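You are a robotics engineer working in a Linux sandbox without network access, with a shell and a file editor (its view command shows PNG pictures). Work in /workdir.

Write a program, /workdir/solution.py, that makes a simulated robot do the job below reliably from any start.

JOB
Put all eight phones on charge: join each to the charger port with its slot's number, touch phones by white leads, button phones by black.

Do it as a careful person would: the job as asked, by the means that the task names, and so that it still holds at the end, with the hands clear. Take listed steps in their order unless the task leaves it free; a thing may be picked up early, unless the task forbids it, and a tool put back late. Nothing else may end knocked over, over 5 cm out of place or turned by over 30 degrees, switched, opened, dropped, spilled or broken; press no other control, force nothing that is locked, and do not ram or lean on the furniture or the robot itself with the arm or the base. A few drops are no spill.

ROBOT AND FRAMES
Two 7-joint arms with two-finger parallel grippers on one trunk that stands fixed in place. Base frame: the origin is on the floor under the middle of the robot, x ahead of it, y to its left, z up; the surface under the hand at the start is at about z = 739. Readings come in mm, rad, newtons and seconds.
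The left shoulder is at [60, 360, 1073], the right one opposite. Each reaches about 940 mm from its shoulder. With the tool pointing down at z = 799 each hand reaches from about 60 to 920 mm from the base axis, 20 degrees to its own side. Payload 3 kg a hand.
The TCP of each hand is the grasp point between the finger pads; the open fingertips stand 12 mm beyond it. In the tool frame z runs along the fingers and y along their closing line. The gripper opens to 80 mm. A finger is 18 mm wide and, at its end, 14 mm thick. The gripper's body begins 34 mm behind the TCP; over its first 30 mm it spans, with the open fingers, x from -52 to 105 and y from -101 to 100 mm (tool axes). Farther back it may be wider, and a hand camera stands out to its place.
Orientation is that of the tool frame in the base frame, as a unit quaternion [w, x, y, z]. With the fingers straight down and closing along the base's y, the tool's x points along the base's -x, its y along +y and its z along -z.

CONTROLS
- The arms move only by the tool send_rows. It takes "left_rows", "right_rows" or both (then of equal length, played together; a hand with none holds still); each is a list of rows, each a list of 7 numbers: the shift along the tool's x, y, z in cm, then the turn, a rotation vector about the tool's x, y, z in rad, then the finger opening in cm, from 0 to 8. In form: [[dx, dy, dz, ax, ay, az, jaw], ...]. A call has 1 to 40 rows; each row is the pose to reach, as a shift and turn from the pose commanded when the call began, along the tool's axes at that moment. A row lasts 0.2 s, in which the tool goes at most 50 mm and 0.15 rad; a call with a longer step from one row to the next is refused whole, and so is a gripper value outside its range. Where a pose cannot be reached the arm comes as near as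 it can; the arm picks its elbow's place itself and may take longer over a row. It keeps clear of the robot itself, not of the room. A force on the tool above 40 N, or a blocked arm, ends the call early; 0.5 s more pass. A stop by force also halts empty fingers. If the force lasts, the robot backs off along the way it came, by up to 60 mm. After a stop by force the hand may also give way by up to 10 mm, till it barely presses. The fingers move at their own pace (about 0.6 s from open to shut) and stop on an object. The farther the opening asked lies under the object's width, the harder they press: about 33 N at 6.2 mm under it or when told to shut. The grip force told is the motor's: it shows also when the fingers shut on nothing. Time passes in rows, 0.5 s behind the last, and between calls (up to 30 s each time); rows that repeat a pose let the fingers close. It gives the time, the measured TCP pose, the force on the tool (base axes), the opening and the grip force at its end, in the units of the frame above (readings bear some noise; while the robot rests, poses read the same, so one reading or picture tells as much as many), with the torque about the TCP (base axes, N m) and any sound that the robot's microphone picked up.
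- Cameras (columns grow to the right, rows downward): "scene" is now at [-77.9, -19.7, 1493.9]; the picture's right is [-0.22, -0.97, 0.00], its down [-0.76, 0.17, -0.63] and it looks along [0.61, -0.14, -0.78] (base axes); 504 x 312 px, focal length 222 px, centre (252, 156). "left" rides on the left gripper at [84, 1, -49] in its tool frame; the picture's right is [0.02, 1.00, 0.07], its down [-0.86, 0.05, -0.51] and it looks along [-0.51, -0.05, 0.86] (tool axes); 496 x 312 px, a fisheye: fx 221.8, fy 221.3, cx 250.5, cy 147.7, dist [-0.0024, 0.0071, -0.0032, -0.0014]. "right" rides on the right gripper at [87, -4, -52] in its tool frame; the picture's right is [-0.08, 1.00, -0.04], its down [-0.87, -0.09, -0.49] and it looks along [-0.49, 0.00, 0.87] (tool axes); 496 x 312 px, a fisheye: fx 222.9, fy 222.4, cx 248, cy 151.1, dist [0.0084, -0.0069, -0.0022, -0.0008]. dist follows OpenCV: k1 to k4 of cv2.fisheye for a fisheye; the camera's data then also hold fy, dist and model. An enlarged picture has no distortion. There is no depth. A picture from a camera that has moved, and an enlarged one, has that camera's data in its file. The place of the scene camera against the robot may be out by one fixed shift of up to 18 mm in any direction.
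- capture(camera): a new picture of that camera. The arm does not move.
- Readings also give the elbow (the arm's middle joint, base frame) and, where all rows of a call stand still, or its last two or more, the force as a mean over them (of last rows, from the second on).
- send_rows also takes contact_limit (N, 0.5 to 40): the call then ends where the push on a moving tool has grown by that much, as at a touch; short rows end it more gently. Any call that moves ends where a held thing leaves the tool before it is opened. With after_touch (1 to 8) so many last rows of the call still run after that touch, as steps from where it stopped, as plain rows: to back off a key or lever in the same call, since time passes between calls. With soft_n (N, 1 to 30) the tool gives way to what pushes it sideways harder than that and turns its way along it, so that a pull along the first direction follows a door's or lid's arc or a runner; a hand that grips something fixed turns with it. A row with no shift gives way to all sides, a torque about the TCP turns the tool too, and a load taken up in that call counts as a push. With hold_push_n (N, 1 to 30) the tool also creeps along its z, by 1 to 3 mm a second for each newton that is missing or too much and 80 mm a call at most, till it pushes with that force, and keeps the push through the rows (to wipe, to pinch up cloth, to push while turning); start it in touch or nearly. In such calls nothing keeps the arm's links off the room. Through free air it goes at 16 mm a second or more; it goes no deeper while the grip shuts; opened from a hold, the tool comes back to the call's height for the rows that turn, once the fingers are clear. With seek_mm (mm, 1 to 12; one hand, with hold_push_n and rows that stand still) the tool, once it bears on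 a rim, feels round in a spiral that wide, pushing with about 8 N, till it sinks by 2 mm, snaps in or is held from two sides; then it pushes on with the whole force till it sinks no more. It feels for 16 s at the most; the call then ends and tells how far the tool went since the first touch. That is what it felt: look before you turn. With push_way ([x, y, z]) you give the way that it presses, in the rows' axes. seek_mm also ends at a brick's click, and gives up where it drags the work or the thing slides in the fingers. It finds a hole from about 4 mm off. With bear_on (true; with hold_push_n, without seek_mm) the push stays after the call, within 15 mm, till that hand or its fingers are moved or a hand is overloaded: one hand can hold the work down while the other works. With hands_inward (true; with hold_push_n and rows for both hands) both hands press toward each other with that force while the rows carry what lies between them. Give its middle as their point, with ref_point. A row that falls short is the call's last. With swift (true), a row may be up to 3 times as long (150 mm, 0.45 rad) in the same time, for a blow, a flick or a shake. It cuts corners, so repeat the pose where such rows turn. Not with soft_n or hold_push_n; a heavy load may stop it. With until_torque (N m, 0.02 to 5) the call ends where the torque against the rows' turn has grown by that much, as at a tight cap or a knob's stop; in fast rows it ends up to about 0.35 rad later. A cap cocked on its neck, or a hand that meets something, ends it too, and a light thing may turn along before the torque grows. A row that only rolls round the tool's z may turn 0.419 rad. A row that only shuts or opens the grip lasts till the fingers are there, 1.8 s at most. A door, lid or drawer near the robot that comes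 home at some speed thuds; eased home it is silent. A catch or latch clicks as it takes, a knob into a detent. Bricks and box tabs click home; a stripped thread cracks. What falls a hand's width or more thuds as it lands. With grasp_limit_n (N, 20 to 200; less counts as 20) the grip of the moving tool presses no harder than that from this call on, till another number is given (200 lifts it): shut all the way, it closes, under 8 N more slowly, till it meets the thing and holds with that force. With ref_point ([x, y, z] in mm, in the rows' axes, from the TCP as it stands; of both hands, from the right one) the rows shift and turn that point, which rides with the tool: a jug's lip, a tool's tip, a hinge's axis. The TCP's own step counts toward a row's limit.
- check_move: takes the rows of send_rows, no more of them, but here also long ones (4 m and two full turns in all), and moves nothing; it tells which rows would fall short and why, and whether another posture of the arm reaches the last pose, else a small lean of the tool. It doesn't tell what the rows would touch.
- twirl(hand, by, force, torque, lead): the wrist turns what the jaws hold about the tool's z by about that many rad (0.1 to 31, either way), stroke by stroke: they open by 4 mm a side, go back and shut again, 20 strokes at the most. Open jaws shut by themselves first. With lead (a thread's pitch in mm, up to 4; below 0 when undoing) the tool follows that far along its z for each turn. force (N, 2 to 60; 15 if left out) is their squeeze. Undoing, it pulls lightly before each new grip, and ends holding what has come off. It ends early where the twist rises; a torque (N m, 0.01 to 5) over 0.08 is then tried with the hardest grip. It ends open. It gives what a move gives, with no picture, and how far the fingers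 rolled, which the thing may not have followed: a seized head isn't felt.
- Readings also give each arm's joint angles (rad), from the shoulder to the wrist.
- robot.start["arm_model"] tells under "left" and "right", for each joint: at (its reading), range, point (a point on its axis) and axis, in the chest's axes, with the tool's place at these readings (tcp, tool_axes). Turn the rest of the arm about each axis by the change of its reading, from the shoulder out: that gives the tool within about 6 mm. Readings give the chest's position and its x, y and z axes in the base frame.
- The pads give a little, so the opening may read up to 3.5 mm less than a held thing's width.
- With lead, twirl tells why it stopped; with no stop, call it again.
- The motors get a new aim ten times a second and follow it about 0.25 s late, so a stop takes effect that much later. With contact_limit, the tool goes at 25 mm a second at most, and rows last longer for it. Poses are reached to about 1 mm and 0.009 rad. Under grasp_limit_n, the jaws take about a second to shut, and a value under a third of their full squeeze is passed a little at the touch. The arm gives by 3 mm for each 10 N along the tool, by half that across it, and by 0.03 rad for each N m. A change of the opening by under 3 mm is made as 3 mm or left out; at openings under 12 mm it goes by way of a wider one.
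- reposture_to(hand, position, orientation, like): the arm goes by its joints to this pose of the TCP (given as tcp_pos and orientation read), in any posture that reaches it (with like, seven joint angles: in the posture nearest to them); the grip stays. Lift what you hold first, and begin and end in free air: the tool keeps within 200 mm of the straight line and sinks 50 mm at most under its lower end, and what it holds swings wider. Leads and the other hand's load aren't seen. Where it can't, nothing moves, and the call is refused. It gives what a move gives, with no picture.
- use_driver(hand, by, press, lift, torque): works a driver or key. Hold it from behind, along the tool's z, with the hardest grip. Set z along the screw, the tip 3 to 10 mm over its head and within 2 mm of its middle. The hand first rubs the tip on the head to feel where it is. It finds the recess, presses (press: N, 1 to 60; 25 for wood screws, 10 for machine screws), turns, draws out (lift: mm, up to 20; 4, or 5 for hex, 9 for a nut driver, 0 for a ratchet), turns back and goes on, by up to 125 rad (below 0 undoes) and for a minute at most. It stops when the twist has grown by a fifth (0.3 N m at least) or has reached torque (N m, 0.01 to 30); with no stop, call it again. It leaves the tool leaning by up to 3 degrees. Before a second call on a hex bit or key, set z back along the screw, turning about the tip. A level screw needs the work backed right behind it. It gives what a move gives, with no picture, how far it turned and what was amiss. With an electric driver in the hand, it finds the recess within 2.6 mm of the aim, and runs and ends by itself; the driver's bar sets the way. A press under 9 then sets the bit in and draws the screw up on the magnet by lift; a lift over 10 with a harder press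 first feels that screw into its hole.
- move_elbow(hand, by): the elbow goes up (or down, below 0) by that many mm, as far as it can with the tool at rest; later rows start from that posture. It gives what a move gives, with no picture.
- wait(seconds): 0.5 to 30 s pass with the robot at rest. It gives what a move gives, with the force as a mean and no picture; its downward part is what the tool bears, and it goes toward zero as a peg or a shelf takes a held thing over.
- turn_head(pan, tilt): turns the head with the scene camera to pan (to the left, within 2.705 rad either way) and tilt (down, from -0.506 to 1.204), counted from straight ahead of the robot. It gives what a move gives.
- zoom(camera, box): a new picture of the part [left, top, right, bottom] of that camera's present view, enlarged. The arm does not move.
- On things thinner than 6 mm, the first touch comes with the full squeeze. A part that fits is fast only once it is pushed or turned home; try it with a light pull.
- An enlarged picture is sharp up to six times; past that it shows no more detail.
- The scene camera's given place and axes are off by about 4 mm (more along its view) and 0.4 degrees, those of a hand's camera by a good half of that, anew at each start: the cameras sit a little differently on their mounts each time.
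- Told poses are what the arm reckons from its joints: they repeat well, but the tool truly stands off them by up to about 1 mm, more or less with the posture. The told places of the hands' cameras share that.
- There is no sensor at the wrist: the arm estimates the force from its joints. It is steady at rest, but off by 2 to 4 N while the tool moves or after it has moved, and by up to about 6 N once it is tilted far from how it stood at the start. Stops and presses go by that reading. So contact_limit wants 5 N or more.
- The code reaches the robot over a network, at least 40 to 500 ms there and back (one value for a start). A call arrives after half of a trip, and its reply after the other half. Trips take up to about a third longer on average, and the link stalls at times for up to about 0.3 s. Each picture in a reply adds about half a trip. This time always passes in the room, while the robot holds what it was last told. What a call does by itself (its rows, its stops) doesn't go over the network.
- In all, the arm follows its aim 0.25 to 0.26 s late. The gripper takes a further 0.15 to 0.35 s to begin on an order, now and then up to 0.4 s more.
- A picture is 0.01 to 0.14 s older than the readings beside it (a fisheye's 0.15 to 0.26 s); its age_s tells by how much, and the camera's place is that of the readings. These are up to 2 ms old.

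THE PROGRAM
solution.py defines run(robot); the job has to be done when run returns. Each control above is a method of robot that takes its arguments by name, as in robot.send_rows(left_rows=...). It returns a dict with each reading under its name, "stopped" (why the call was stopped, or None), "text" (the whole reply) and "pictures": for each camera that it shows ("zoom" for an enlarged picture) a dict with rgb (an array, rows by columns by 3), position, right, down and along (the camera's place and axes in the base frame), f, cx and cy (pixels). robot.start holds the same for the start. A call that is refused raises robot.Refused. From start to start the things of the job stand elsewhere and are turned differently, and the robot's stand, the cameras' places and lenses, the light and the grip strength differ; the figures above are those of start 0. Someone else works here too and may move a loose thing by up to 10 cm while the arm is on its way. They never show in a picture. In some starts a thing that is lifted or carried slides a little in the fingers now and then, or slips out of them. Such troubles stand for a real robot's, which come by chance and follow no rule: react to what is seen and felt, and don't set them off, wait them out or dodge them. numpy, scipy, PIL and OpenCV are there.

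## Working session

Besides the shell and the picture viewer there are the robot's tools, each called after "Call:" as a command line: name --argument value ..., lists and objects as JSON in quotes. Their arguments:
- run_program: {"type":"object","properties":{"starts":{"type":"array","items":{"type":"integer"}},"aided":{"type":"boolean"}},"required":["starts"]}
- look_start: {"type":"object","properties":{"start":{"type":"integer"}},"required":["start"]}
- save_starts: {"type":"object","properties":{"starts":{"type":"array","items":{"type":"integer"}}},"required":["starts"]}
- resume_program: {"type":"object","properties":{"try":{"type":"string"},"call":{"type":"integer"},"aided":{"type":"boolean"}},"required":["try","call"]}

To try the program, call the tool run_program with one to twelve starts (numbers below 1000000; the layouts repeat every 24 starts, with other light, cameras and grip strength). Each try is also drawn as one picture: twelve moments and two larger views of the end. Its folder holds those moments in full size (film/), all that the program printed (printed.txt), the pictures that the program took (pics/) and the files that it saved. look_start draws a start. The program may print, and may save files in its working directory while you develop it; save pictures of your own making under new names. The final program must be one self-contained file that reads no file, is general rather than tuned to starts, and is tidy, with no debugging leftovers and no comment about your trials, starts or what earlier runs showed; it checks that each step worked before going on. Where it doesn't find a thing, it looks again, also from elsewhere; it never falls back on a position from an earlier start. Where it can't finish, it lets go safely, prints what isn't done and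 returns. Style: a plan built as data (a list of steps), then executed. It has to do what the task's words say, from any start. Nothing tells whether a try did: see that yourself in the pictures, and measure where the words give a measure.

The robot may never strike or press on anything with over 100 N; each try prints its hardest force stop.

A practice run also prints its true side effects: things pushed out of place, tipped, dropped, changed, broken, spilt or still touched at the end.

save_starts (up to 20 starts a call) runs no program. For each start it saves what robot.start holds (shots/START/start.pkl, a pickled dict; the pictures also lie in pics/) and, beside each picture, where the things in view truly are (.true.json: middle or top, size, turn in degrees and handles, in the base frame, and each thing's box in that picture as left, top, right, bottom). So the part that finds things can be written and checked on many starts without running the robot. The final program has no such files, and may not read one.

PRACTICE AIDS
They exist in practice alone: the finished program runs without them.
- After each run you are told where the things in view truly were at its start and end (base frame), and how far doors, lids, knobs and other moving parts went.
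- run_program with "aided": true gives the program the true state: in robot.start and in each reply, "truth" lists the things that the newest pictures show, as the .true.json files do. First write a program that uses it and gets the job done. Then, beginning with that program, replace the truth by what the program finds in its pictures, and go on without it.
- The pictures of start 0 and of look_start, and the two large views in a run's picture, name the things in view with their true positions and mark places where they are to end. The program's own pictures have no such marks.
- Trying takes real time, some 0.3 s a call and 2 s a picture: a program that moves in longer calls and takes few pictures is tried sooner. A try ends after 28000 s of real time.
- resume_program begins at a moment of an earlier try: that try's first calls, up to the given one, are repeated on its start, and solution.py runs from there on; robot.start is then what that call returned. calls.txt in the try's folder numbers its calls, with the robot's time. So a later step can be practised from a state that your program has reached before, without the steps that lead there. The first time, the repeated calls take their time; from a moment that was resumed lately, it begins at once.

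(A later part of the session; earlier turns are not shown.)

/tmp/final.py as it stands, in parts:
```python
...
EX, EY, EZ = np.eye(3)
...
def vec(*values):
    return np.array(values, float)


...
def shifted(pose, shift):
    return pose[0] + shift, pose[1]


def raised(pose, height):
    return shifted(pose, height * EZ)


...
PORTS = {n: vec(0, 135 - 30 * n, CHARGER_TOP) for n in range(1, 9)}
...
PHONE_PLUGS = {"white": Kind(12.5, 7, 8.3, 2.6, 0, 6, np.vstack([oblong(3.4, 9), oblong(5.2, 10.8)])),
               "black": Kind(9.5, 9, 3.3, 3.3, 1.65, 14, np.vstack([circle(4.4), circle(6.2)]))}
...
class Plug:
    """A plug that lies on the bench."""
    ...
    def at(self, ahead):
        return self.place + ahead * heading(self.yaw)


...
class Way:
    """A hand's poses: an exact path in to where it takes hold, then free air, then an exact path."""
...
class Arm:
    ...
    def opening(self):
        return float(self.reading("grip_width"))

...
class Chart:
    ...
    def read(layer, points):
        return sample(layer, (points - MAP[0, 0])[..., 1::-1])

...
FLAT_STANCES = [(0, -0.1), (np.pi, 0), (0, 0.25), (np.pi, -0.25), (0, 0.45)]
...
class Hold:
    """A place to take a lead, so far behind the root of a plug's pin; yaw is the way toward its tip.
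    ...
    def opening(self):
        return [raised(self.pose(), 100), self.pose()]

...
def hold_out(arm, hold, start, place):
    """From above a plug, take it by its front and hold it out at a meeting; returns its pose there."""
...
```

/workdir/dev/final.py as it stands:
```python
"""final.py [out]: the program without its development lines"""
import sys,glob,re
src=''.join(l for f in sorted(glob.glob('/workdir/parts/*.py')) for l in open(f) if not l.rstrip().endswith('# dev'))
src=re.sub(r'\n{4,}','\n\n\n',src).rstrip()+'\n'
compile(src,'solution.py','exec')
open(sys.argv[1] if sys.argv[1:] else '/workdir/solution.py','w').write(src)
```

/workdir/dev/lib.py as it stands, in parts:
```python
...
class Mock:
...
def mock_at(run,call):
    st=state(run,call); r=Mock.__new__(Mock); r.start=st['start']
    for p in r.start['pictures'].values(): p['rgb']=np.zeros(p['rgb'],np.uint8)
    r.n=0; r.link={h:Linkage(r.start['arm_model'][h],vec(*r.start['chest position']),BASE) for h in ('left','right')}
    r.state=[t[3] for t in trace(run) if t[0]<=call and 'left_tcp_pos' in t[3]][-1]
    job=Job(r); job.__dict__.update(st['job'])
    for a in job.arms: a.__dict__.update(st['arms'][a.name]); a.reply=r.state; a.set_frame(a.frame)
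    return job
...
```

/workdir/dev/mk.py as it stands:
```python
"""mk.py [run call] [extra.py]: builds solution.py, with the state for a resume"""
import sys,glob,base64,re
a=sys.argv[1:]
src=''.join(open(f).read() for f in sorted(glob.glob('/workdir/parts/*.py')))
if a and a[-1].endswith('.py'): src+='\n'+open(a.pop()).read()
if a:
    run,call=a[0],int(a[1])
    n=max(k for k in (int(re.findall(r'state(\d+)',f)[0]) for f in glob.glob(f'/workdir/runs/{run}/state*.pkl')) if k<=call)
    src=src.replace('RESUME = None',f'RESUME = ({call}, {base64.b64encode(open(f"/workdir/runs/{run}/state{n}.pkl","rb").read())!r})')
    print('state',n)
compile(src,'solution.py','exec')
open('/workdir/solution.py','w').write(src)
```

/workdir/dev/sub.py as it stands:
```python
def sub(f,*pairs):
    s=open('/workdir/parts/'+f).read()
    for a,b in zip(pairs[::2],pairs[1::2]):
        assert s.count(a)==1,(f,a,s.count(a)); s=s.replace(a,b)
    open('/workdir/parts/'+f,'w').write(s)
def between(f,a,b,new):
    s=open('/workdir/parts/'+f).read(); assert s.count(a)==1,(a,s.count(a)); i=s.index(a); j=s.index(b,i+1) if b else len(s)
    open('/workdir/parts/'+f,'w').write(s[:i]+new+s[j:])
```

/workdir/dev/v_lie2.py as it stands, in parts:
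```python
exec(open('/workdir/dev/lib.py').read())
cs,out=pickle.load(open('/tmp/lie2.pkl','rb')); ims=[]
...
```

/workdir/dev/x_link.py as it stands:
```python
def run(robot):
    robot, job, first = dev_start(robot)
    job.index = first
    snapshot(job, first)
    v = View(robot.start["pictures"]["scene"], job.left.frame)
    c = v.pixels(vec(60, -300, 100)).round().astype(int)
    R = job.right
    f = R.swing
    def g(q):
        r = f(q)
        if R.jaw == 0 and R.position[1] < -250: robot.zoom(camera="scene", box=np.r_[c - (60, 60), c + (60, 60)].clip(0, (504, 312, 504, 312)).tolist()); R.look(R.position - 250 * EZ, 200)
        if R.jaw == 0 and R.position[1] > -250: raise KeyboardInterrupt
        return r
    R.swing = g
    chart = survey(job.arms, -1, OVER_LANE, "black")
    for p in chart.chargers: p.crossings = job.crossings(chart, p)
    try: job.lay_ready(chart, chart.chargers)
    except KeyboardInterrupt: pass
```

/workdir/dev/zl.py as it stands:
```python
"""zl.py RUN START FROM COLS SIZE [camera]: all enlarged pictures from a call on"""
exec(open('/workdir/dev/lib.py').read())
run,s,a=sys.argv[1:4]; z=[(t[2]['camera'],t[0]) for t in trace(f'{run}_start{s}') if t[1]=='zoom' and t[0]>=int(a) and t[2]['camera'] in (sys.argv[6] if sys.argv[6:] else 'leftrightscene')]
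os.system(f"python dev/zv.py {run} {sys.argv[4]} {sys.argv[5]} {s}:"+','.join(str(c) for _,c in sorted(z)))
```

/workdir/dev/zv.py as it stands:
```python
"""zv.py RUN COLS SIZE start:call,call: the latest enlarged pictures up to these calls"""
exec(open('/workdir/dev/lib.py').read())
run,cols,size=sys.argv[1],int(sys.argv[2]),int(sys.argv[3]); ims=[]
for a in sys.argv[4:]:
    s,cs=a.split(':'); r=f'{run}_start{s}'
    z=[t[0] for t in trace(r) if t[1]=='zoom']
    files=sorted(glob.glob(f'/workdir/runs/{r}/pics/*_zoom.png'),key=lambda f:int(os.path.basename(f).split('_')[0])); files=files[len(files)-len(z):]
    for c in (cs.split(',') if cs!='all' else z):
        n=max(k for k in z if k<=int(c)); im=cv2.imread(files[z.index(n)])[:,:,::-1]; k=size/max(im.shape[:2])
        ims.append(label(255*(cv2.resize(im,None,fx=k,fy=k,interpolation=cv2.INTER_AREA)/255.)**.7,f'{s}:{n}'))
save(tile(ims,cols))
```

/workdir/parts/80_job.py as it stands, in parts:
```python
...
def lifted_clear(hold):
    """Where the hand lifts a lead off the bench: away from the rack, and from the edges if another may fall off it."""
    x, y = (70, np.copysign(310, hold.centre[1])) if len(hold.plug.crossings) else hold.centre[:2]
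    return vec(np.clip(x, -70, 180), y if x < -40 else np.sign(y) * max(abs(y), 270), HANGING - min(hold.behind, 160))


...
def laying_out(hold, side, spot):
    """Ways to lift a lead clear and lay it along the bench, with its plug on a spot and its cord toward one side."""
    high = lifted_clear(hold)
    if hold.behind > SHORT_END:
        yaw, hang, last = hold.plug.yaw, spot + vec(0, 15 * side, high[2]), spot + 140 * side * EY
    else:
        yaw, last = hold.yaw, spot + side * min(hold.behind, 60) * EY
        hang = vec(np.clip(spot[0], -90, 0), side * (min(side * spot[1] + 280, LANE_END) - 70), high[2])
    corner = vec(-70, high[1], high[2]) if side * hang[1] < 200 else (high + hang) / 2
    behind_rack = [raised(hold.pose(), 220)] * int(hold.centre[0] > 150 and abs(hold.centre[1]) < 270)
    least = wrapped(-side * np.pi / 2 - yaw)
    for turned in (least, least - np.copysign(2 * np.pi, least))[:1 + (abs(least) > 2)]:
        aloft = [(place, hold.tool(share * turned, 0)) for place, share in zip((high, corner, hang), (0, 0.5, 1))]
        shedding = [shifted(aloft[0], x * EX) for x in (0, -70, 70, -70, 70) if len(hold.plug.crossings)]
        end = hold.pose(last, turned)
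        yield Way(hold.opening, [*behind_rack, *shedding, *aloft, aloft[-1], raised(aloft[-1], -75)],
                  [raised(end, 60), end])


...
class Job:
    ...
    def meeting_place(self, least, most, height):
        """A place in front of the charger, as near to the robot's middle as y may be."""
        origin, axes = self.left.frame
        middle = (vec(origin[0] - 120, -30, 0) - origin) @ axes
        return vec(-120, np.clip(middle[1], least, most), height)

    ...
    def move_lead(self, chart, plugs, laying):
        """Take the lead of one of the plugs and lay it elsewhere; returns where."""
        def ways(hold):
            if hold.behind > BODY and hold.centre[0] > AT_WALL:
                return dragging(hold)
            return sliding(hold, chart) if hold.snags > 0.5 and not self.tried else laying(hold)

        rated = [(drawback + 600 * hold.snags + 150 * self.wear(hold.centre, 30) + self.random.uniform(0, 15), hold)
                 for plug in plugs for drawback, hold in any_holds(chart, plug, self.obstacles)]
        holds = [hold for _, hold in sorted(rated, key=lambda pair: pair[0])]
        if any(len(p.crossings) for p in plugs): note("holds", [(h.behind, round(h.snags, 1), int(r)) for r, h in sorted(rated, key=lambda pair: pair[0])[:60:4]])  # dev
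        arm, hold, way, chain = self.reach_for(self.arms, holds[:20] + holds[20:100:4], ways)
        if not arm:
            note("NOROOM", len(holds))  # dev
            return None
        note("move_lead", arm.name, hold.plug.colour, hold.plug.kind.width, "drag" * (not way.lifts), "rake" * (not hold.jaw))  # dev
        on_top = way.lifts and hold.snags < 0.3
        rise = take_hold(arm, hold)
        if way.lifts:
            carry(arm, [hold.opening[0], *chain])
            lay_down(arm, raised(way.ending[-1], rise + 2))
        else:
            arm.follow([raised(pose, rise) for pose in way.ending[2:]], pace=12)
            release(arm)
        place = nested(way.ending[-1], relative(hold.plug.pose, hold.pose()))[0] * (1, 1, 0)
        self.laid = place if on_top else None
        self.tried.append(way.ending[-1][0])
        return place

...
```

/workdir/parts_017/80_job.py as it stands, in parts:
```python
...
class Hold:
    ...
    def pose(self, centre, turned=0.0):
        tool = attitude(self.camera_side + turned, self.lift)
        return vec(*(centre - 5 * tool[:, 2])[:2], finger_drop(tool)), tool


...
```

View /workdir/pics/a.png

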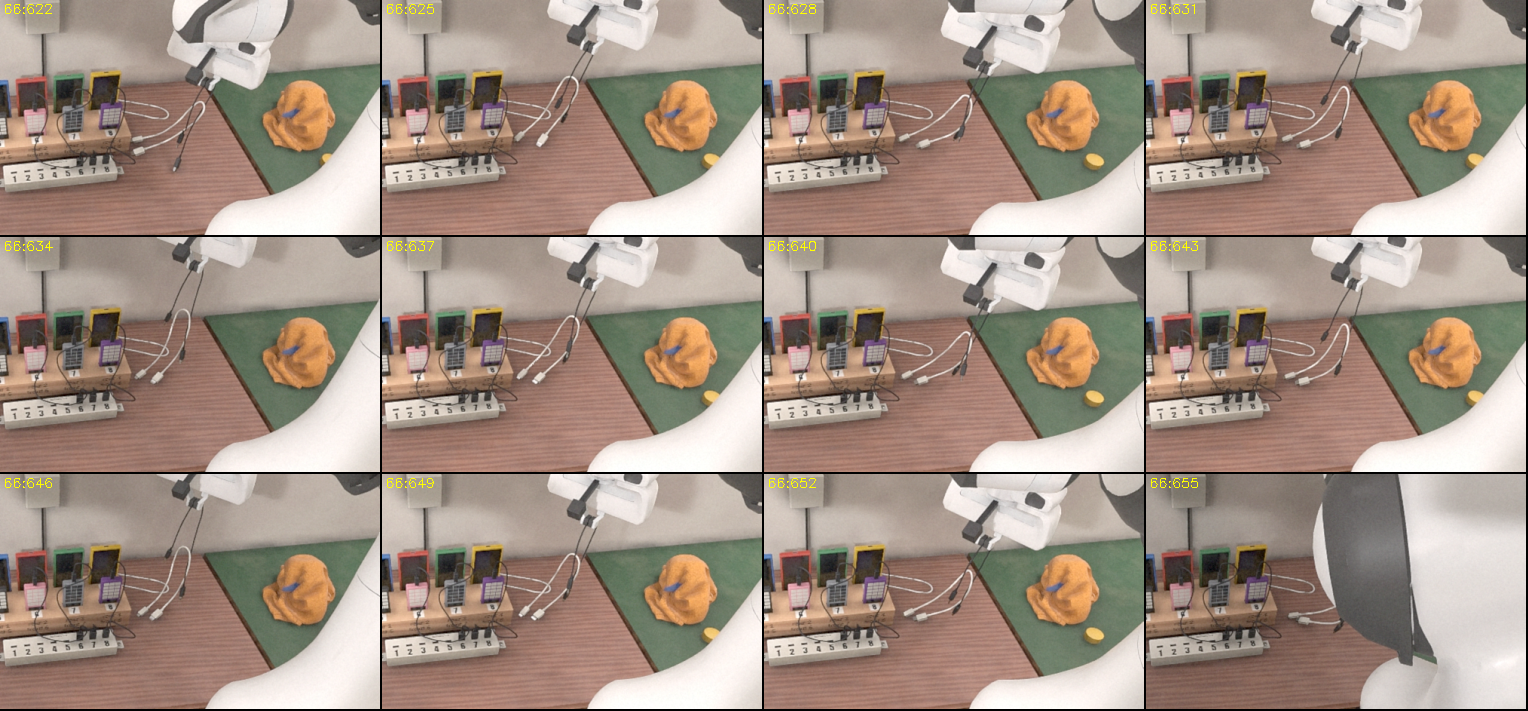

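```bash
cd /workdir && python - <<'EOF'
exec(open('dev/sub.py').read())
sub('80_job.py','''        shedding = [shifted(aloft[0], x * EX) for x in (0, -70, 70, -70, 70) if len(hold.plug.crossings)]
        end = hold.pose(last, turned)
        yield Way(hold.opening, [*behind_rack, *shedding, *aloft, aloft[-1], raised(aloft[-1], -75)],
                  [raised(end, 60), end])
''','''        if len(hold.plug.crossings):
            aloft.insert(1, raised(aloft[0], min(220, 550 - high[2])))   # out of any loop that leans on it
        end = hold.pose(last, turned)
        yield Way(hold.opening, [*behind_rack, *aloft, aloft[-1], raised(aloft[-1], -75)], [raised(end, 60), end])
''','round(h.snags, 1), int(r)) for r, h in sorted(rated, key=lambda pair: pair[0])[:60:4]','int(10 * h.snags), int(r)) for r, h in sorted(rated, key=lambda pair: pair[0])[:60:10]')
EOF
python dev/mk.py 035_start66 597 dev/x_link.py
```

```text
state 597
```

Call:
resume_program --try "035_start66" --call 597

```text
start 66: the program ran to its end; ended at 918 s after 45 calls; force stops 0; side effects: ch lead7 is still touched; picture: runs/043_start66/film.png
truly, at the start (base frame, mm): charging lead middle [626.0, 145.0, 742.0]; charger plug middle [586.0, 41.0, 745.0], turned 170.0 degrees; phone plug middle [628.0, 35.0, 744.0], turned 170.0 degrees; charging lead middle [780.0, 42.0, 742.0]; charging lead middle [551.0, -495.0, 743.0]; charger plug middle [559.0, -379.0, 745.0], turned -13.0 degrees; phone plug middle [600.0, -403.0, 744.0], turned -8.0 degrees; charging lead middle [716.0, -438.0, 742.0]; charging lead middle [462.0, 158.0, 743.0]; charger plug middle [412.0, 59.0, 745.0], turned 164.0 degrees; phone plug middle [451.0, 45.0, 745.0], turned 164.0 degrees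; charging lead middle [470.0, 60.0, 743.0]; charger plug middle [425.0, -42.0, 745.0], turned -164.0 degrees; phone plug middle [466.0, -33.0, 745.0], turned -164.0 degrees; charging lead middle [343.0, -453.0, 742.0]; charger plug middle [372.0, -346.0, 745.0], turned -26.0 degrees
truly, at the end (base frame, mm): charging lead middle [626.0, 145.0, 742.0]; charger plug middle [586.0, 41.0, 745.0], turned 170.0 degrees; phone plug middle [628.0, 35.0, 744.0], turned 170.0 degrees; charging lead middle [780.0, 42.0, 742.0]; phone plug middle [801.0, -66.0, 744.0], turned -180.0 degrees; charging lead middle [715.0, -544.0, 742.0]; charger plug middle [610.0, -543.0, 745.0], turned 77.0 degrees; phone plug middle [606.0, -522.0, 744.0], turned 88.0 degrees; charging lead middle [716.0, -438.0, 742.0]; charging lead middle [523.0, -307.0, 851.0]; charger plug middle [523.0, -283.0, 782.0], turned -94.0 degrees; phone plug middle [610.0, -316.0, 877.0], turned 84.0 degrees; charging lead middle [582.0, -230.0, 840.0]; charger plug middle [526.0, -253.0, 782.0], turned -94.0 degrees; phone plug middle [620.0, -229.0, 876.0], turned 85.0 degrees; charging lead middle [563.0, -170.0, 828.0]
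```

```bash
cd /workdir; python dev/zl.py 043 66 620 4 380 scene; grep -v -E "fit|identify" runs/043_start66/log.txt | cut -c1-230
```

```text
[609 879s] plugs [(16, -50, -217, 110, 4, 0.97), (9.5, -21, -208, 110, -87, 0.96)]
[609 879s] CROSSED [ -49.66 -216.9     5.03] 186 188
[609 879s] holds [(272, 1, 475), (272, 1, 527), (272, 1, 572), (264, 1, 595), (272, 1, 617), (11, 9, 694)]
[609 879s] plans right [0.12 0.15 0.15]
[611 892s] reach right black 16 [  43.24 -343.07    5.03] -62.64 hold 272 3.39 0 to [-85.  70.  12.]
[611 892s] move_lead right black 16  
[614 899s] touch -0.02 [-1.18 -0.29  1.9 ]
[616 902s] closed right None 1.60 37.1 [-1.12 -1.09  0.6 ]
```

View /workdir/pics/a.png

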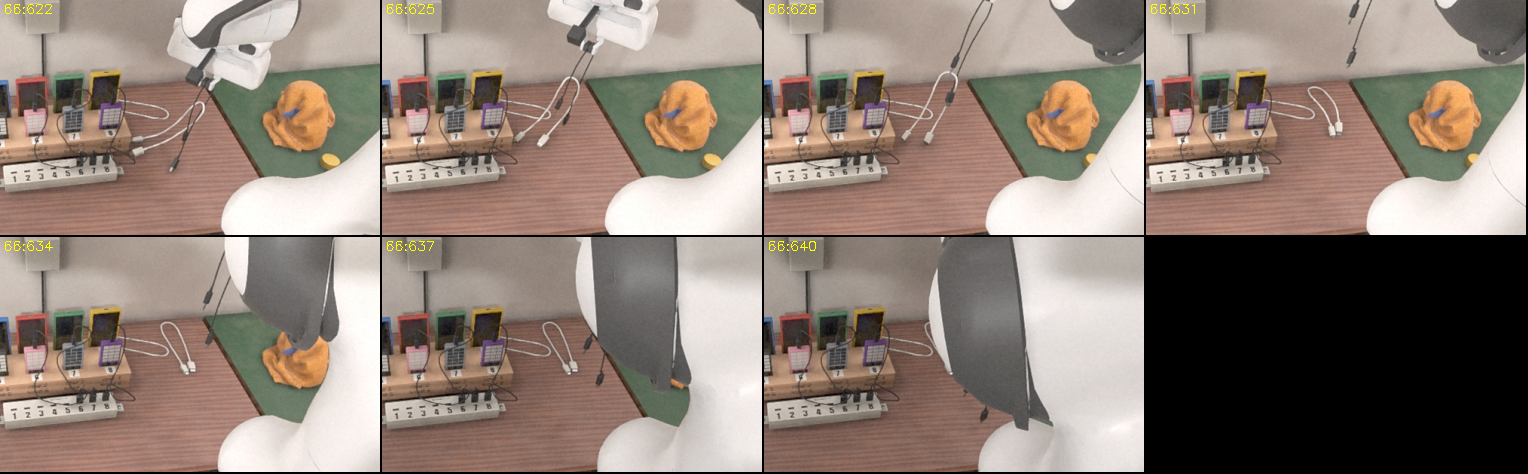

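```bash
cd /workdir && sed -i 's/np.copysign(310, hold.centre\[1\])/np.copysign(290, hold.centre[1])/' parts/80_job.py && cat > /tmp/a.py <<'EOF'
exec(open('/workdir/dev/lib.py').read())
for run,c,col,yaw,pitch,roll,o1,o2,n in (('035_start56',2292,'white',-143.7,38,-22,13.0,11.7,1),('035_start71',791,'black',137.5,20,-19,11.8,8.7,5),('035_start70',765,'black',144,26,133,11.8,8.5,5),('035_start70',1805,'white',91.7,0,-37,11.5,7,3)):
    job=mock_at(run,c); L=job.left
    plug=Plug(PHONE_PLUGS[col],col,vec(*L.position[:2],5),np.radians(yaw),1,np.radians(pitch),np.radians(roll))
    hs=[Hold(plug, 5 * abs(lift) - 2.5, plug.at(2.5 - 5 * abs(lift)), plug.yaw, skew, lift, 20) for skew,lift in FLAT_STANCES]
    hold=min(hs,key=lambda h:np.linalg.norm(h.pose()[1]-L.tool)); d=(L.position-hold.pose()[0])*(1,1,0); plug.place+=d; hold.centre+=d
    take_hold=lambda *a:0
    def put(s,h,q,put=Mock.put):
        r=put(s,h,q); r['left_grip_width']=o2 if s.n>10 else o1; return r
    job.robot.put=put.__get__(job.robot)
    port=PORTS[n]; place=job.meeting_place(port[1]-100,port[1]+170,230)
    print(run,c); hold_out(L,hold,hold.opening[0][0],place)
EOF
python /tmp/a.py; python dev/final.py /tmp/fin.py; python dev/chk.py /tmp/fin.py; python dev/mk.py
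```

```text
035_start56 2292
[0 0s] ROLLED -24.00
[0 0s] offered [-120.     10.94  230.  ] 11.70 [-0.22  0.48  0.77  2.19  0.94  1.45 -1.47]
[0 0s] SETTLED
[0 0s] offered [-120.     10.94  230.  ] 11.70 [-0.38  0.18  1.    2.39  1.07  1.15 -1.31]
035_start71 791
[0 0s] ROLLED 45.00
[0 0s] offered [-120.    146.85  230.  ] 11.80 [ 0.64 -0.25  0.42  2.7   1.04  0.36 -0.57]
035_start70 765
[0 0s] ROLLED 45.00
[0 0s] offered [-120.  155.  230.] 11.80 [-0.43  0.39  1.28  2.3   0.01  0.48 -0.1 ]
035_start70 1805
[0 0s] ROLLED -54.00
[0 0s] offered [-120.    214.43  230.  ] 11.50 [ 0.24  0.9   0.2   1.76  1.3   2.18 -1.58]
2023 lines; longest 122
```

Call:
run_program --starts '[72,73,74,75,76,77,78,79,80,81,82,83]'

```text
start 72: the program ran to its end; ended at 2700 s after 1722 calls; force stops 1, the hardest at 84 N; side effects: none; picture: runs/044_start72/film.png
truly, at the start (base frame, mm): charging lead middle [549.0, 139.0, 740.0]; charger plug middle [525.0, 31.0, 742.0], turned 178.0 degrees; phone plug middle [567.0, 31.0, 742.0], turned 178.0 degrees; charging lead middle [744.0, 25.0, 740.0]; charging lead middle [480.0, -530.0, 741.0]; charger plug middle [473.0, -418.0, 742.0], turned -2.0 degrees; phone plug middle [511.0, -426.0, 742.0], turned -5.0 degrees; charging lead middle [573.0, -573.0, 740.0]; charger plug middle [541.0, -467.0, 742.0], turned 6.0 degrees; phone plug middle [583.0, -464.0, 742.0], turned 6.0 degrees; charging lead middle [382.0, 99.0, 741.0]; charger plug middle [357.0, -9.0, 743.0], turned 178.0 degrees; phone plug middle [399.0, -13.0, 743.0], turned 178.0 degrees; charging lead middle [344.0, 8.0, 740.0]; charger plug middle [359.0, -102.0, 742.0], turned -161.0 degrees; phone plug middle [399.0, -91.0, 743.0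], turned -161.0 degrees
truly, at the end (base frame, mm): charging lead middle [516.0, -305.0, 856.0]; charger plug middle [458.0, -202.0, 780.0], turned -95.0 degrees; phone plug middle [604.0, -367.0, 912.0], turned 83.0 degrees; charging lead middle [527.0, -242.0, 863.0]; charger plug middle [462.0, -172.0, 780.0], turned -96.0 degrees; phone plug middle [614.0, -279.0, 912.0], turned 84.0 degrees; charging lead middle [518.0, -110.0, 888.0]; charger plug middle [469.0, -113.0, 780.0], turned -96.0 degrees; phone plug middle [635.0, -105.0, 912.0], turned 83.0 degrees; charging lead middle [532.0, -190.0, 856.0]; charger plug middle [465.0, -143.0, 780.0], turned -95.0 degrees; phone plug middle [625.0, -192.0, 912.0], turned -97.0 degrees; charging lead middle [504.0, -303.0, 836.0]; charger plug middle [448.0, -291.0, 780.0], turned -96.0 degrees; phone plug middle [542.0, -271.0, 874.0], turned 84.0 degrees; charging lead middle [471.0, -368.0, 829.0]

start 73: the program ran to its end; ended at 3217 s after 2091 calls; force stops 0; side effects: none; picture: runs/044_start73/film.png
truly, at the start (base frame, mm): charging lead middle [444.0, 23.0, 742.0]; charger plug middle [474.0, -92.0, 743.0], turned -158.0 degrees; phone plug middle [513.0, -51.0, 743.0], turned -161.0 degrees; charging lead middle [627.0, 1.0, 741.0]; charger plug middle [665.0, -103.0, 743.0], turned -149.0 degrees; charging lead middle [526.0, -615.0, 741.0]; charger plug middle [498.0, -508.0, 743.0], turned 4.0 degrees; phone plug middle [540.0, -506.0, 743.0], turned 4.0 degrees; charging lead middle [678.0, -606.0, 741.0]; charger plug middle [644.0, -501.0, 743.0], turned 7.0 degrees; phone plug middle [686.0, -497.0, 743.0], turned 7.0 degrees; charging lead middle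 [324.0, -30.0, 741.0]; charger plug middle [293.0, -136.0, 743.0], turned 175.0 degrees; phone plug middle [335.0, -142.0, 743.0], turned 175.0 degrees; charging lead middle [416.0, 43.0, 742.0]; charger plug middle [387.0, -63.0, 743.0], turned 172.0 degrees
truly, at the end (base frame, mm): charging lead middle [540.0, -364.0, 855.0]; charger plug middle [449.0, -269.0, 780.0], turned -86.0 degrees; phone plug middle [621.0, -405.0, 913.0], turned 93.0 degrees; charging lead middle [508.0, -161.0, 879.0]; charger plug middle [443.0, -179.0, 780.0], turned -86.0 degrees; phone plug middle [605.0, -142.0, 913.0], turned 93.0 degrees; charging lead middle [520.0, -310.0, 880.0]; charger plug middle [447.0, -239.0, 781.0], turned -85.0 degrees; phone plug middle [615.0, -318.0, 913.0], turned -87.0 degrees; charging lead middle [533.0, -223.0, 856.0]; charger plug middle [445.0, -210.0, 782.0], turned -86.0 degrees; phone plug middle [610.0, -230.0, 913.0], turned -87.0 degrees; charging lead middle [505.0, -395.0, 829.0]; charger plug middle [456.0, -389.0, 780.0], turned -86.0 degrees; phone plug middle [549.0, -410.0, 875.0], turned 94.0 degrees; charging lead middle [506.0, -332.0, 839.0]

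start 74: the program ran to its end; ended at 2512 s after 1632 calls; force stops 1, the hardest at 40 N; side effects: none; picture: runs/044_start74/film.png
truly, at the start (base frame, mm): charging lead middle [497.0, 367.0, 742.0]; charger plug middle [460.0, 262.0, 744.0], turned 171.0 degrees; phone plug middle [501.0, 257.0, 744.0], turned 171.0 degrees; charging lead middle [619.0, 374.0, 742.0]; charger plug middle [572.0, 273.0, 744.0], turned 166.0 degrees; phone plug middle [613.0, 265.0, 744.0], turned 166.0 degrees; charging lead middle [529.0, -320.0, 742.0]; charger plug middle [520.0, -210.0, 744.0], turned -6.0 degrees; phone plug middle [562.0, -216.0, 744.0], turned -6.0 degrees; charging lead middle [765.0, -154.0, 742.0]; phone plug middle [743.0, -44.0, 744.0], turned 33.0 degrees; charging lead middle [311.0, 308.0, 742.0]; charger plug middle [299.0, 198.0, 744.0], turned -175.0 degrees; phone plug middle [341.0, 199.0, 744.0], turned -175.0 degrees; charging lead middle [376.0, 310.0, 742.0]; charger plug middle [382.0, 200.0, 744.0], turned -166.0 degrees
truly, at the end (base frame, mm): charging lead middle [546.0, -67.0, 868.0]; charger plug middle [460.0, 17.0, 782.0], turned -83.0 degrees; phone plug middle [641.0, -108.0, 913.0], turned 97.0 degrees; charging lead middle [540.0, 1.0, 872.0]; charger plug middle [457.0, 48.0, 782.0], turned -83.0 degrees; phone plug middle [630.0, -20.0, 914.0], turned 97.0 degrees; charging lead middle [535.0, 51.0, 875.0]; charger plug middle [453.0, 78.0, 782.0], turned -82.0 degrees; phone plug middle [619.0, 66.0, 914.0], turned -83.0 degrees; charging lead middle [533.0, 92.0, 892.0]; charger plug middle [450.0, 108.0, 781.0], turned -82.0 degrees; phone plug middle [609.0, 153.0, 914.0],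 turned -84.0 degrees; charging lead middle [508.0, -130.0, 829.0]; charger plug middle [474.0, -101.0, 781.0], turned -84.0 degrees; phone plug middle [569.0, -117.0, 876.0], turned 97.0 degrees; charging lead middle [500.0, -77.0, 824.0]

start 75: the program ran to its end; ended at 3178 s after 1822 calls; force stops 0; side effects: none; picture: runs/044_start75/film.png
truly, at the start (base frame, mm): charging lead middle [568.0, 219.0, 751.0]; charger plug middle [548.0, 110.0, 753.0], turned -179.0 degrees; phone plug middle [590.0, 112.0, 753.0], turned -179.0 degrees; charging lead middle [700.0, 258.0, 751.0]; charger plug middle [633.0, 169.0, 753.0], turned 154.0 degrees; phone plug middle [672.0, 152.0, 753.0], turned 154.0 degrees; charging lead middle [560.0, -445.0, 751.0]; charger plug middle [533.0, -343.0, 753.0], turned 2.0 degrees; phone plug middle [569.0, -333.0, 753.0], turned 0.0 degrees; charging lead middle [755.0, -395.0, 751.0]; charger plug middle [708.0, -295.0, 753.0], turned 14.0 degrees; charging lead middle [405.0, 166.0, 751.0]; charger plug middle [399.0, 56.0, 753.0], turned -172.0 degrees; phone plug middle [441.0, 59.0, 754.0], turned -172.0 degrees; charging lead middle [508.0, 285.0, 751.0]; charger plug middle [492.0, 181.0, 753.0], turned -180.0 degrees
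truly, at the end (base frame, mm): charging lead middle [585.0, -121.0, 883.0]; charger plug middle [508.0, -33.0, 791.0], turned 88.0 degrees; phone plug middle [665.0, -132.0, 923.0], turned 86.0 degrees; charging lead middle [589.0, -161.0, 877.0]; charger plug middle [506.0, -63.0, 791.0], turned -92.0 degrees; phone plug middle [660.0, -220.0, 923.0], turned 86.0 degrees; charging lead middle [587.0, -63.0, 890.0]; charger plug middle [510.0, -3.0, 791.0], turned -92.0 degrees; phone plug middle [672.0, -44.0, 923.0], turned -94.0 degrees; charging lead middle [524.0, 85.0, 785.0]; charger plug middle [512.0, 27.0, 794.0], turned -93.0 degrees; charging lead middle [545.0, -199.0, 840.0]; charger plug middle [498.0, -183.0, 791.0], turned -93.0 degrees; phone plug middle [588.0, -215.0, 885.0], turned 87.0 degrees; charging lead middle [570.0, -129.0, 842.0]; charger plug middle [500.0, -153.0, 791.0], turned -94.0 degrees
Not done: connect 1 (the hands can't meet)

start 76: the program ran to its end; ended at 2427 s after 1663 calls; force stops 0; side effects: none; picture: runs/044_start76/film.png
truly, at the start (base frame, mm): charging lead middle [615.0, 222.0, 740.0]; charger plug middle [603.0, 113.0, 742.0], turned -175.0 degrees; phone plug middle [645.0, 117.0, 742.0], turned -175.0 degrees; charging lead middle [732.0, 190.0, 740.0]; charger plug middle [737.0, 79.0, 742.0], turned -166.0 degrees; phone plug middle [778.0, 90.0, 742.0], turned -166.0 degrees; charging lead middle [540.0, -476.0, 740.0]; charger plug middle [543.0, -365.0, 742.0], turned -13.0 degrees; phone plug middle [584.0, -376.0, 742.0], turned -13.0 degrees; charging lead middle [743.0, -417.0, 740.0]; charging lead middle [432.0, 185.0, 740.0]; charger plug middle [415.0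, 75.0, 742.0], turned -178.0 degrees; phone plug middle [457.0, 74.0, 742.0], turned -178.0 degrees; charging lead middle [537.0, 157.0, 740.0]; charger plug middle [522.0, 47.0, 742.0], turned -177.0 degrees; phone plug middle [564.0, 47.0, 742.0], turned -177.0 degrees
truly, at the end (base frame, mm): charging lead middle [602.0, -254.0, 867.0]; charger plug middle [532.0, -146.0, 779.0], turned -93.0 degrees; phone plug middle [686.0, -303.0, 912.0], turned 86.0 degrees; charging lead middle [608.0, -186.0, 867.0]; charger plug middle [534.0, -116.0, 780.0], turned -94.0 degrees; phone plug middle [692.0, -215.0, 912.0], turned 86.0 degrees; charging lead middle [603.0, -120.0, 858.0]; charger plug middle [536.0, -86.0, 780.0], turned -93.0 degrees; phone plug middle [697.0, -128.0, 912.0], turned -94.0 degrees; charging lead middle [615.0, -79.0, 851.0]; charger plug middle [538.0, -55.0, 780.0], turned -94.0 degrees; phone plug middle [703.0, -40.0, 912.0], turned -94.0 degrees; charging lead middle [572.0, -289.0, 830.0]; charger plug middle [524.0, -266.0, 780.0], turned -93.0 degrees; phone plug middle [614.0, -299.0, 874.0], turned 86.0 degrees; charging lead middle [576.0, -261.0, 837.0]

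start 77: the program ran to its end; ended at 2509 s after 1604 calls; force stops 0; side effects: none; picture: runs/044_start77/film.png
truly, at the start (base frame, mm): charging lead middle [508.0, 172.0, 747.0]; charger plug middle [473.0, 67.0, 749.0], turned 173.0 degrees; phone plug middle [515.0, 62.0, 748.0], turned 173.0 degrees; charging lead middle [719.0, 44.0, 747.0]; charging lead middle [440.0, -542.0, 747.0]; charger plug middle [437.0, -431.0, 749.0], turned -9.0 degrees; phone plug middle [478.0, -439.0, 748.0], turned -9.0 degrees; charging lead middle [621.0, -499.0, 747.0]; charger plug middle [592.0, -393.0, 749.0], turned 4.0 degrees; phone plug middle [634.0, -391.0, 748.0], turned 4.0 degrees; charging lead middle [358.0, 123.0, 747.0]; charger plug middle [327.0, 17.0, 749.0], turned 174.0 degrees; phone plug middle [368.0, 10.0, 749.0], turned 174.0 degrees; charging lead middle [413.0, 234.0, 747.0]; charger plug middle [425.0, 124.0, 749.0], turned -163.0 degrees; phone plug middle [466.0, 134.0, 749.0], turned -163.0 degrees
truly, at the end (base frame, mm): charging lead middle [491.0, -251.0, 879.0]; charger plug middle [428.0, -139.0, 786.0], turned -95.0 degrees; phone plug middle [576.0, -302.0, 919.0], turned 83.0 degrees; charging lead middle [503.0, -184.0, 874.0]; charger plug middle [431.0, -110.0, 786.0], turned -96.0 degrees; phone plug middle [585.0, -215.0, 919.0], turned 84.0 degrees; charging lead middle [506.0, -113.0, 877.0]; charger plug middle [435.0, -80.0, 786.0], turned -95.0 degrees; phone plug middle [594.0, -127.0, 919.0], turned -96.0 degrees; charging lead middle [500.0, -77.0, 880.0]; charger plug middle [437.0, -50.0, 786.0], turned -96.0 degrees; phone plug middle [603.0, -40.0, 918.0], turned -96.0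 degrees; charging lead middle [466.0, -296.0, 842.0]; charger plug middle [416.0, -259.0, 786.0], turned -96.0 degrees; phone plug middle [504.0, -296.0, 881.0], turned 84.0 degrees; charging lead middle [466.0, -251.0, 844.0]

start 78: the program ran to its end; ended at 2570 s after 1654 calls; force stops 1, the hardest at 40 N; side effects: none; picture: runs/044_start78/film.png
truly, at the start (base frame, mm): charging lead middle [554.0, 267.0, 734.0]; charger plug middle [516.0, 163.0, 736.0], turned 171.0 degrees; phone plug middle [558.0, 158.0, 736.0], turned 171.0 degrees; charging lead middle [698.0, 140.0, 734.0]; charging lead middle [525.0, -428.0, 734.0]; charger plug middle [495.0, -321.0, 736.0], turned 5.0 degrees; phone plug middle [537.0, -319.0, 736.0], turned 5.0 degrees; charging lead middle [718.0, -437.0, 734.0]; charger plug middle [696.0, -329.0, 736.0], turned 0.0 degrees; phone plug middle [738.0, -330.0, 736.0], turned 0.0 degrees; charging lead middle [405.0, 196.0, 734.0]; charger plug middle [385.0, 91.0, 736.0], turned 172.0 degrees; phone plug middle [427.0, 82.0, 736.0], turned 172.0 degrees; charging lead middle [475.0, 289.0, 734.0]; charger plug middle [435.0, 186.0, 736.0], turned 170.0 degrees; phone plug middle [476.0, 176.0, 736.0], turned 170.0 degrees
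truly, at the end (base frame, mm): charging lead middle [545.0, -164.0, 872.0]; charger plug middle [471.0, -61.0, 774.0], turned -92.0 degrees; phone plug middle [628.0, -215.0, 906.0], turned 87.0 degrees; charging lead middle [549.0, -88.0, 858.0]; charger plug middle [472.0, -32.0, 774.0], turned -92.0 degrees; phone plug middle [632.0, -128.0, 906.0], turned 87.0 degrees; charging lead middle [549.0, -57.0, 880.0]; charger plug middle [474.0, -2.0, 774.0], turned -91.0 degrees; phone plug middle [636.0, -40.0, 906.0], turned -94.0 degrees; charging lead middle [560.0, -3.0, 878.0]; charger plug middle [475.0, 29.0, 773.0], turned -92.0 degrees; phone plug middle [641.0, 49.0, 906.0], turned -92.0 degrees; charging lead middle [512.0, -199.0, 823.0]; charger plug middle [466.0, -182.0, 774.0], turned -92.0 degrees; phone plug middle [556.0, -212.0, 868.0], turned 88.0 degrees; charging lead middle [505.0, -176.0, 823.0]

start 79: the program ran to its end; ended at 2372 s after 1614 calls; force stops 0; side effects: none; picture: runs/044_start79/film.png
truly, at the start (base frame, mm): charging lead middle [546.0, 241.0, 751.0]; charger plug middle [507.0, 138.0, 753.0], turned 170.0 degrees; phone plug middle [548.0, 131.0, 752.0], turned 170.0 degrees; charging lead middle [652.0, 233.0, 751.0]; charger plug middle [634.0, 124.0, 753.0], turned -178.0 degrees; phone plug middle [676.0, 126.0, 752.0], turned -178.0 degrees; charging lead middle [467.0, -419.0, 751.0]; charger plug middle [454.0, -309.0, 753.0], turned -4.0 degrees; phone plug middle [496.0, -313.0, 752.0], turned -4.0 degrees; charging lead middle [551.0, -505.0, 751.0]; charger plug middle [523.0, -398.0, 753.0], turned 4.0 degrees; phone plug middle [565.0, -396.0, 752.0], turned 4.0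 degrees; charging lead middle [384.0, 296.0, 751.0]; charger plug middle [353.0, 198.0, 753.0], turned 168.0 degrees; phone plug middle [393.0, 187.0, 753.0], turned 168.0 degrees; charging lead middle [393.0, 108.0, 751.0]
truly, at the end (base frame, mm): charging lead middle [519.0, -209.0, 866.0]; charger plug middle [445.0, -98.0, 790.0], turned -95.0 degrees; phone plug middle [593.0, -260.0, 922.0], turned 83.0 degrees; charging lead middle [532.0, -138.0, 859.0]; charger plug middle [449.0, -68.0, 790.0], turned -94.0 degrees; phone plug middle [602.0, -172.0, 923.0], turned 84.0 degrees; charging lead middle [536.0, -44.0, 893.0]; charger plug middle [455.0, -7.0, 790.0], turned -96.0 degrees; phone plug middle [621.0, 3.0, 922.0], turned -96.0 degrees; charging lead middle [528.0, -108.0, 880.0]; charger plug middle [452.0, -38.0, 790.0], turned -94.0 degrees; phone plug middle [612.0, -85.0, 923.0], turned -96.0 degrees; charging lead middle [448.0, -254.0, 870.0]; charger plug middle [433.0, -217.0, 790.0], turned -96.0 degrees; phone plug middle [522.0, -253.0, 884.0], turned 84.0 degrees; charging lead middle [489.0, -208.0, 848.0]

start 80: the program ran to its end; ended at 3069 s after 1924 calls; force stops 1, the hardest at 45 N; side effects: none; picture: runs/044_start80/film.png
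truly, at the start (base frame, mm): charging lead middle [523.0, 267.0, 741.0]; charger plug middle [487.0, 162.0, 743.0], turned 172.0 degrees; phone plug middle [529.0, 158.0, 743.0], turned 172.0 degrees; charging lead middle [704.0, 299.0, 741.0]; charger plug middle [642.0, 212.0, 743.0], turned 147.0 degrees; phone plug middle [678.0, 190.0, 743.0], turned 147.0 degrees; charging lead middle [546.0, -364.0, 741.0]; charger plug middle [498.0, -265.0, 743.0], turned 15.0 degrees; phone plug middle [539.0, -255.0, 743.0], turned 15.0 degrees; charging lead middle [747.0, -250.0, 744.0]; charger plug middle [694.0, -165.0, 743.0], turned 39.0 degrees; phone plug middle [727.0, -140.0, 743.0], turned 39.0 degrees; charging lead middle [284.0, 187.0, 740.0]; charger plug middle [320.0, 82.0, 743.0], turned -150.0 degrees; phone plug middle [357.0, 101.0, 743.0], turned -150.0 degrees; charging lead middle [358.0, 274.0, 741.0]
truly, at the end (base frame, mm): charging lead middle [541.0, -52.0, 863.0]; charger plug middle [463.0, 3.0, 781.0], turned -88.0 degrees; phone plug middle [627.0, -84.0, 913.0], turned 91.0 degrees; charging lead middle [543.0, -128.0, 871.0]; charger plug middle [463.0, -25.0, 781.0], turned -89.0 degrees; phone plug middle [628.0, -171.0, 913.0], turned 89.0 degrees; charging lead middle [542.0, -20.0, 881.0]; charger plug middle [462.0, 33.0, 781.0], turned -89.0 degrees; phone plug middle [627.0, 4.0, 913.0], turned -90.0 degrees; charging lead middle [530.0, 84.0, 881.0]; charger plug middle [463.0, 63.0, 781.0], turned 90.0 degrees; phone plug middle [626.0, 92.0, 913.0], turned 90.0 degrees; charging lead middle [510.0, -168.0, 829.0]; charger plug middle [464.0, -147.0, 780.0], turned -88.0 degrees; phone plug middle [556.0, -172.0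, 875.0], turned 92.0 degrees; charging lead middle [498.0, -133.0, 830.0]

start 81: the program ran to its end; ended at 2495 s after 1697 calls; force stops 1, the hardest at 40 N; side effects: none; picture: runs/044_start81/film.png
truly, at the start (base frame, mm): charging lead middle [513.0, 236.0, 732.0]; charger plug middle [500.0, 126.0, 735.0], turned -176.0 degrees; phone plug middle [542.0, 130.0, 734.0], turned -176.0 degrees; charging lead middle [661.0, 292.0, 732.0]; charger plug middle [632.0, 185.0, 735.0], turned 176.0 degrees; phone plug middle [674.0, 183.0, 734.0], turned 176.0 degrees; charging lead middle [537.0, -406.0, 732.0]; charger plug middle [535.0, -295.0, 735.0], turned -10.0 degrees; phone plug middle [576.0, -303.0, 734.0], turned -10.0 degrees; charging lead middle [780.0, -397.0, 732.0]; charger plug middle [722.0, -307.0, 735.0], turned 29.0 degrees; phone plug middle [760.0, -287.0, 734.0], turned 29.0 degrees; charging lead middle [331.0, 132.0, 732.0]; charger plug middle [322.0, 21.0, 735.0], turned -174.0 degrees; phone plug middle [364.0, 23.0, 735.0], turned -174.0 degrees; charging lead middle [382.0, 196.0, 732.0]
truly, at the end (base frame, mm): charging lead middle [567.0, -95.0, 859.0]; charger plug middle [477.0, -33.0, 772.0], turned -84.0 degrees; phone plug middle [649.0, -106.0, 904.0], turned 96.0 degrees; charging lead middle [578.0, -158.0, 847.0]; charger plug middle [480.0, -65.0, 772.0], turned -84.0 degrees; phone plug middle [657.0, -194.0, 904.0], turned 95.0 degrees; charging lead middle [547.0, -27.0, 851.0]; charger plug middle [474.0, -5.0, 772.0], turned -83.0 degrees; phone plug middle [640.0, -19.0, 904.0], turned -85.0 degrees; charging lead middle [559.0, 19.0, 878.0]; charger plug middle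 [472.0, 26.0, 772.0], turned -84.0 degrees; phone plug middle [631.0, 69.0, 904.0], turned -84.0 degrees; charging lead middle [541.0, -202.0, 825.0]; charger plug middle [492.0, -184.0, 772.0], turned -84.0 degrees; phone plug middle [586.0, -201.0, 866.0], turned 96.0 degrees; charging lead middle [552.0, -160.0, 827.0]

start 82: the program ran to its end; ended at 2271 s after 1587 calls; force stops 0; side effects: none; picture: runs/044_start82/film.png
truly, at the start (base frame, mm): charging lead middle [529.0, 305.0, 745.0]; charger plug middle [502.0, 197.0, 747.0], turned 177.0 degrees; phone plug middle [544.0, 196.0, 747.0], turned 177.0 degrees; charging lead middle [756.0, 160.0, 745.0]; charging lead middle [558.0, -411.0, 745.0]; charger plug middle [549.0, -299.0, 747.0], turned 3.0 degrees; phone plug middle [569.0, -308.0, 747.0], turned 1.0 degrees; charging lead middle [630.0, -384.0, 745.0]; charger plug middle [614.0, -274.0, 747.0], turned -2.0 degrees; phone plug middle [656.0, -277.0, 747.0], turned -2.0 degrees; charging lead middle [376.0, 297.0, 746.0]; charger plug middle [335.0, 192.0, 747.0], turned 172.0 degrees; phone plug middle [376.0, 186.0, 748.0], turned 169.0 degrees; charging lead middle [385.0, 200.0, 745.0]; charger plug middle [378.0, 84.0, 747.0], turned -171.0 degrees; phone plug middle [421.0, 98.0, 748.0], turned -179.0 degrees
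truly, at the end (base frame, mm): charging lead middle [565.0, -134.0, 882.0]; charger plug middle [480.0, -37.0, 785.0], turned -87.0 degrees; phone plug middle [647.0, -181.0, 917.0], turned 91.0 degrees; charging lead middle [558.0, -62.0, 871.0]; charger plug middle [479.0, -8.0, 785.0], turned -87.0 degrees; phone plug middle [645.0, -93.0, 917.0], turned 91.0 degrees; charging lead middle [547.0, 29.0, 875.0]; charger plug middle [478.0, 53.0, 785.0], turned 92.0 degrees; phone plug middle [641.0, 84.0, 917.0], turned -88.0 degrees; charging lead middle [547.0, -24.0, 872.0]; charger plug middle [479.0, 22.0, 785.0], turned -87.0 degrees; phone plug middle [643.0, -5.0, 917.0], turned -88.0 degrees; charging lead middle [531.0, -173.0, 836.0]; charger plug middle [483.0, -158.0, 785.0], turned -88.0 degrees; phone plug middle [575.0, -183.0, 879.0], turned 93.0 degrees; charging lead middle [523.0, -147.0, 835.0]

start 83: the program ran to its end; ended at 2945 s after 1592 calls; force stops 1, the hardest at 40 N; side effects: none; picture: runs/044_start83/film.png
truly, at the start (base frame, mm): charging lead middle [545.0, 283.0, 751.0]; charger plug middle [532.0, 172.0, 753.0], turned -176.0 degrees; phone plug middle [574.0, 177.0, 753.0], turned -176.0 degrees; charging lead middle [772.0, 297.0, 751.0]; charger plug middle [731.0, 200.0, 753.0], turned 155.0 degrees; phone plug middle [770.0, 184.0, 753.0], turned 155.0 degrees; charging lead middle [636.0, -435.0, 751.0]; charger plug middle [590.0, -334.0, 753.0], turned 13.0 degrees; phone plug middle [632.0, -326.0, 753.0], turned 13.0 degrees; charging lead middle [741.0, -403.0, 751.0]; charger plug middle [749.0, -292.0, 753.0], turned -15.0 degrees; phone plug middle [789.0, -304.0,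 753.0], turned -15.0 degrees; charging lead middle [401.0, 183.0, 751.0]; charger plug middle [366.0, 76.0, 753.0], turned 173.0 degrees; phone plug middle [408.0, 71.0, 754.0], turned 173.0 degrees; charging lead middle [462.0, 229.0, 751.0]
truly, at the end (base frame, mm): charging lead middle [621.0, -143.0, 887.0]; charger plug middle [531.0, -54.0, 791.0], turned -82.0 degrees; phone plug middle [710.0, -183.0, 923.0], turned 95.0 degrees; charging lead middle [600.0, -80.0, 876.0]; charger plug middle [528.0, -25.0, 791.0], turned -83.0 degrees; phone plug middle [701.0, -96.0, 923.0], turned -86.0 degrees; charging lead middle [608.0, -49.0, 884.0]; charger plug middle [524.0, 5.0, 791.0], turned -82.0 degrees; phone plug middle [691.0, -8.0, 923.0], turned -84.0 degrees; charging lead middle [604.0, 20.0, 902.0]; charger plug middle [522.0, 36.0, 790.0], turned -83.0 degrees; phone plug middle [681.0, 79.0, 923.0], turned -84.0 degrees; charging lead middle [601.0, -203.0, 844.0]; charger plug middle [544.0, -174.0, 791.0], turned -83.0 degrees; phone plug middle [638.0, -191.0, 885.0], turned 96.0 degrees; charging lead middle [586.0, -159.0, 845.0]
```

```bash
cd /workdir; python dev/sum.py 044 | cut -c1-400; grep -h -E "STOPPED" runs/044_start*/log.txt | cut -c1-200
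```

```text
72 (2695s): #8@42 C P #7@217 r C SHORT@307 P #6@385 m C P #5@606 mm C P #4@868 C P #3@1035 m C P #2@1235 m C P #1@1448 m C ROLLED@1615 REFUSED@1623 !1630:HOLD P
73 (3212s): #8@41 C P #7@212 m C P #6@416 m C P #5@634 m C ROLLED@796+ P #4@851 m C STOPPED@1009 !1009:STOP P #3@1089 m C r PRESS@1280 !1297:NOGO UNPLUG@1323 HEARD@1329+ !1330:END m !1361:HOLD m C r P #2@1584 m r C P #1@1804 m ROLLED@1883 C s !1970:HOLD s P
74 (2505s): #8@42 C P #7@213 C P #6@378 m C P #5@593 m C P #4@808 C P #3@978 C P #2@1151 m r C P #1@1376 mm C ROLLED@1568 REFUSED@1575 r P
75 (3172s): #8@42 C P #7@215 r C ROLLED@337 P #6@390 m C P #5@610 m C P #4@828 REFUSED@866 r C P #3@1002 m C ROLLED@1151 REFUSED@1159 P #2@1204 m C ROLLED@1369 P #1@1420 mm C STOPPED@1620+ HEARD@1620+ !1620:STOP FORCE@1649+ !1652:STOP ROLLED@1677+ !1683:STOP s !1738:hands can't meet !1771:hands can't meet !1804:hands can't meet
76 (2422s): #8@42 C P #7@210 C P #6@374 m C r P #5@590 m C P #4@798 C ROLLED@918 !934:HOLD P #3@1025 REFUSED@1056 C P #2@1193 m C P #1@1407 mm C P
77 (2504s): #8@42 C P #7@210 C SHORT@297 P #6@375 m C P #5@591 m C P #4@806 C P #3@972 m C r P #2@1161 m C ROLLED@1329 r P2 #1@1388 m C P
78 (2564s): #8@42 C P #7@214 C P #6@382 m C P #5@603 m C P #4@820 C P #3@991 m C P #2@1186 m C ROLLED@1347 P #1@1400 mm C ROLLED@1594 P
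79 (2367s): #8@42 C P #7@211 r C P #6@379 m C r P #5@601 m C P #4@817 C P #3@991 C P #2@1163 m C ROLLED@1326 REFUSED@1334 P #1@1385 m C ROLLED@1547 REFUSED@1555 P
80 (3063s): #8@42 C P #7@216 C P #6@383 m C P #5@603 m !669:KIND C r P #4@839 C P #3@1012 m C4 P2 #2@1283 m r C3 ROLLED@1505 r P #1@1559 mm !1681:HOLD m r C2 P
81 (2490s): #8@42 C P #7@216 C P #6@382 m C P #5@599 m C3 P #4@855 r C P #3@1025 m C r P #2@1232 m C P #1@1448 mm C ROLLED@1638 P
82 (2266s): #8@42 C P #7@210 C P #6@372 m C P #5@585 m C P #4@799 C P #3@968 m C r P #2@1157 m C P #1@1371 m C r P
83 (2936s): #8@42 C r P #7@212 C P #6@375 m r C P #5@591 m C P #4@802 r C P #3@974 m C P #2@1161 m C ROLLED@1324 P #1@1375 m C ROLLED@1536 P
[1009 1570s] STOPPED send_rows stopped in row 5 (left hand): the held thing left the tool; the commanded pose is now the measured one
[1620 2838s] STOPPED reposture_to stopped (left hand): the held thing left the tool; the commanded pose is now the measured one
[1652 2890s] STOPPED reposture_to stopped (left hand): the held thing left the tool; the commanded pose is now the measured one
[1683 2940s] STOPPED reposture_to stopped (left hand): the held thing left the tool; the commanded pose is now the measured one
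```

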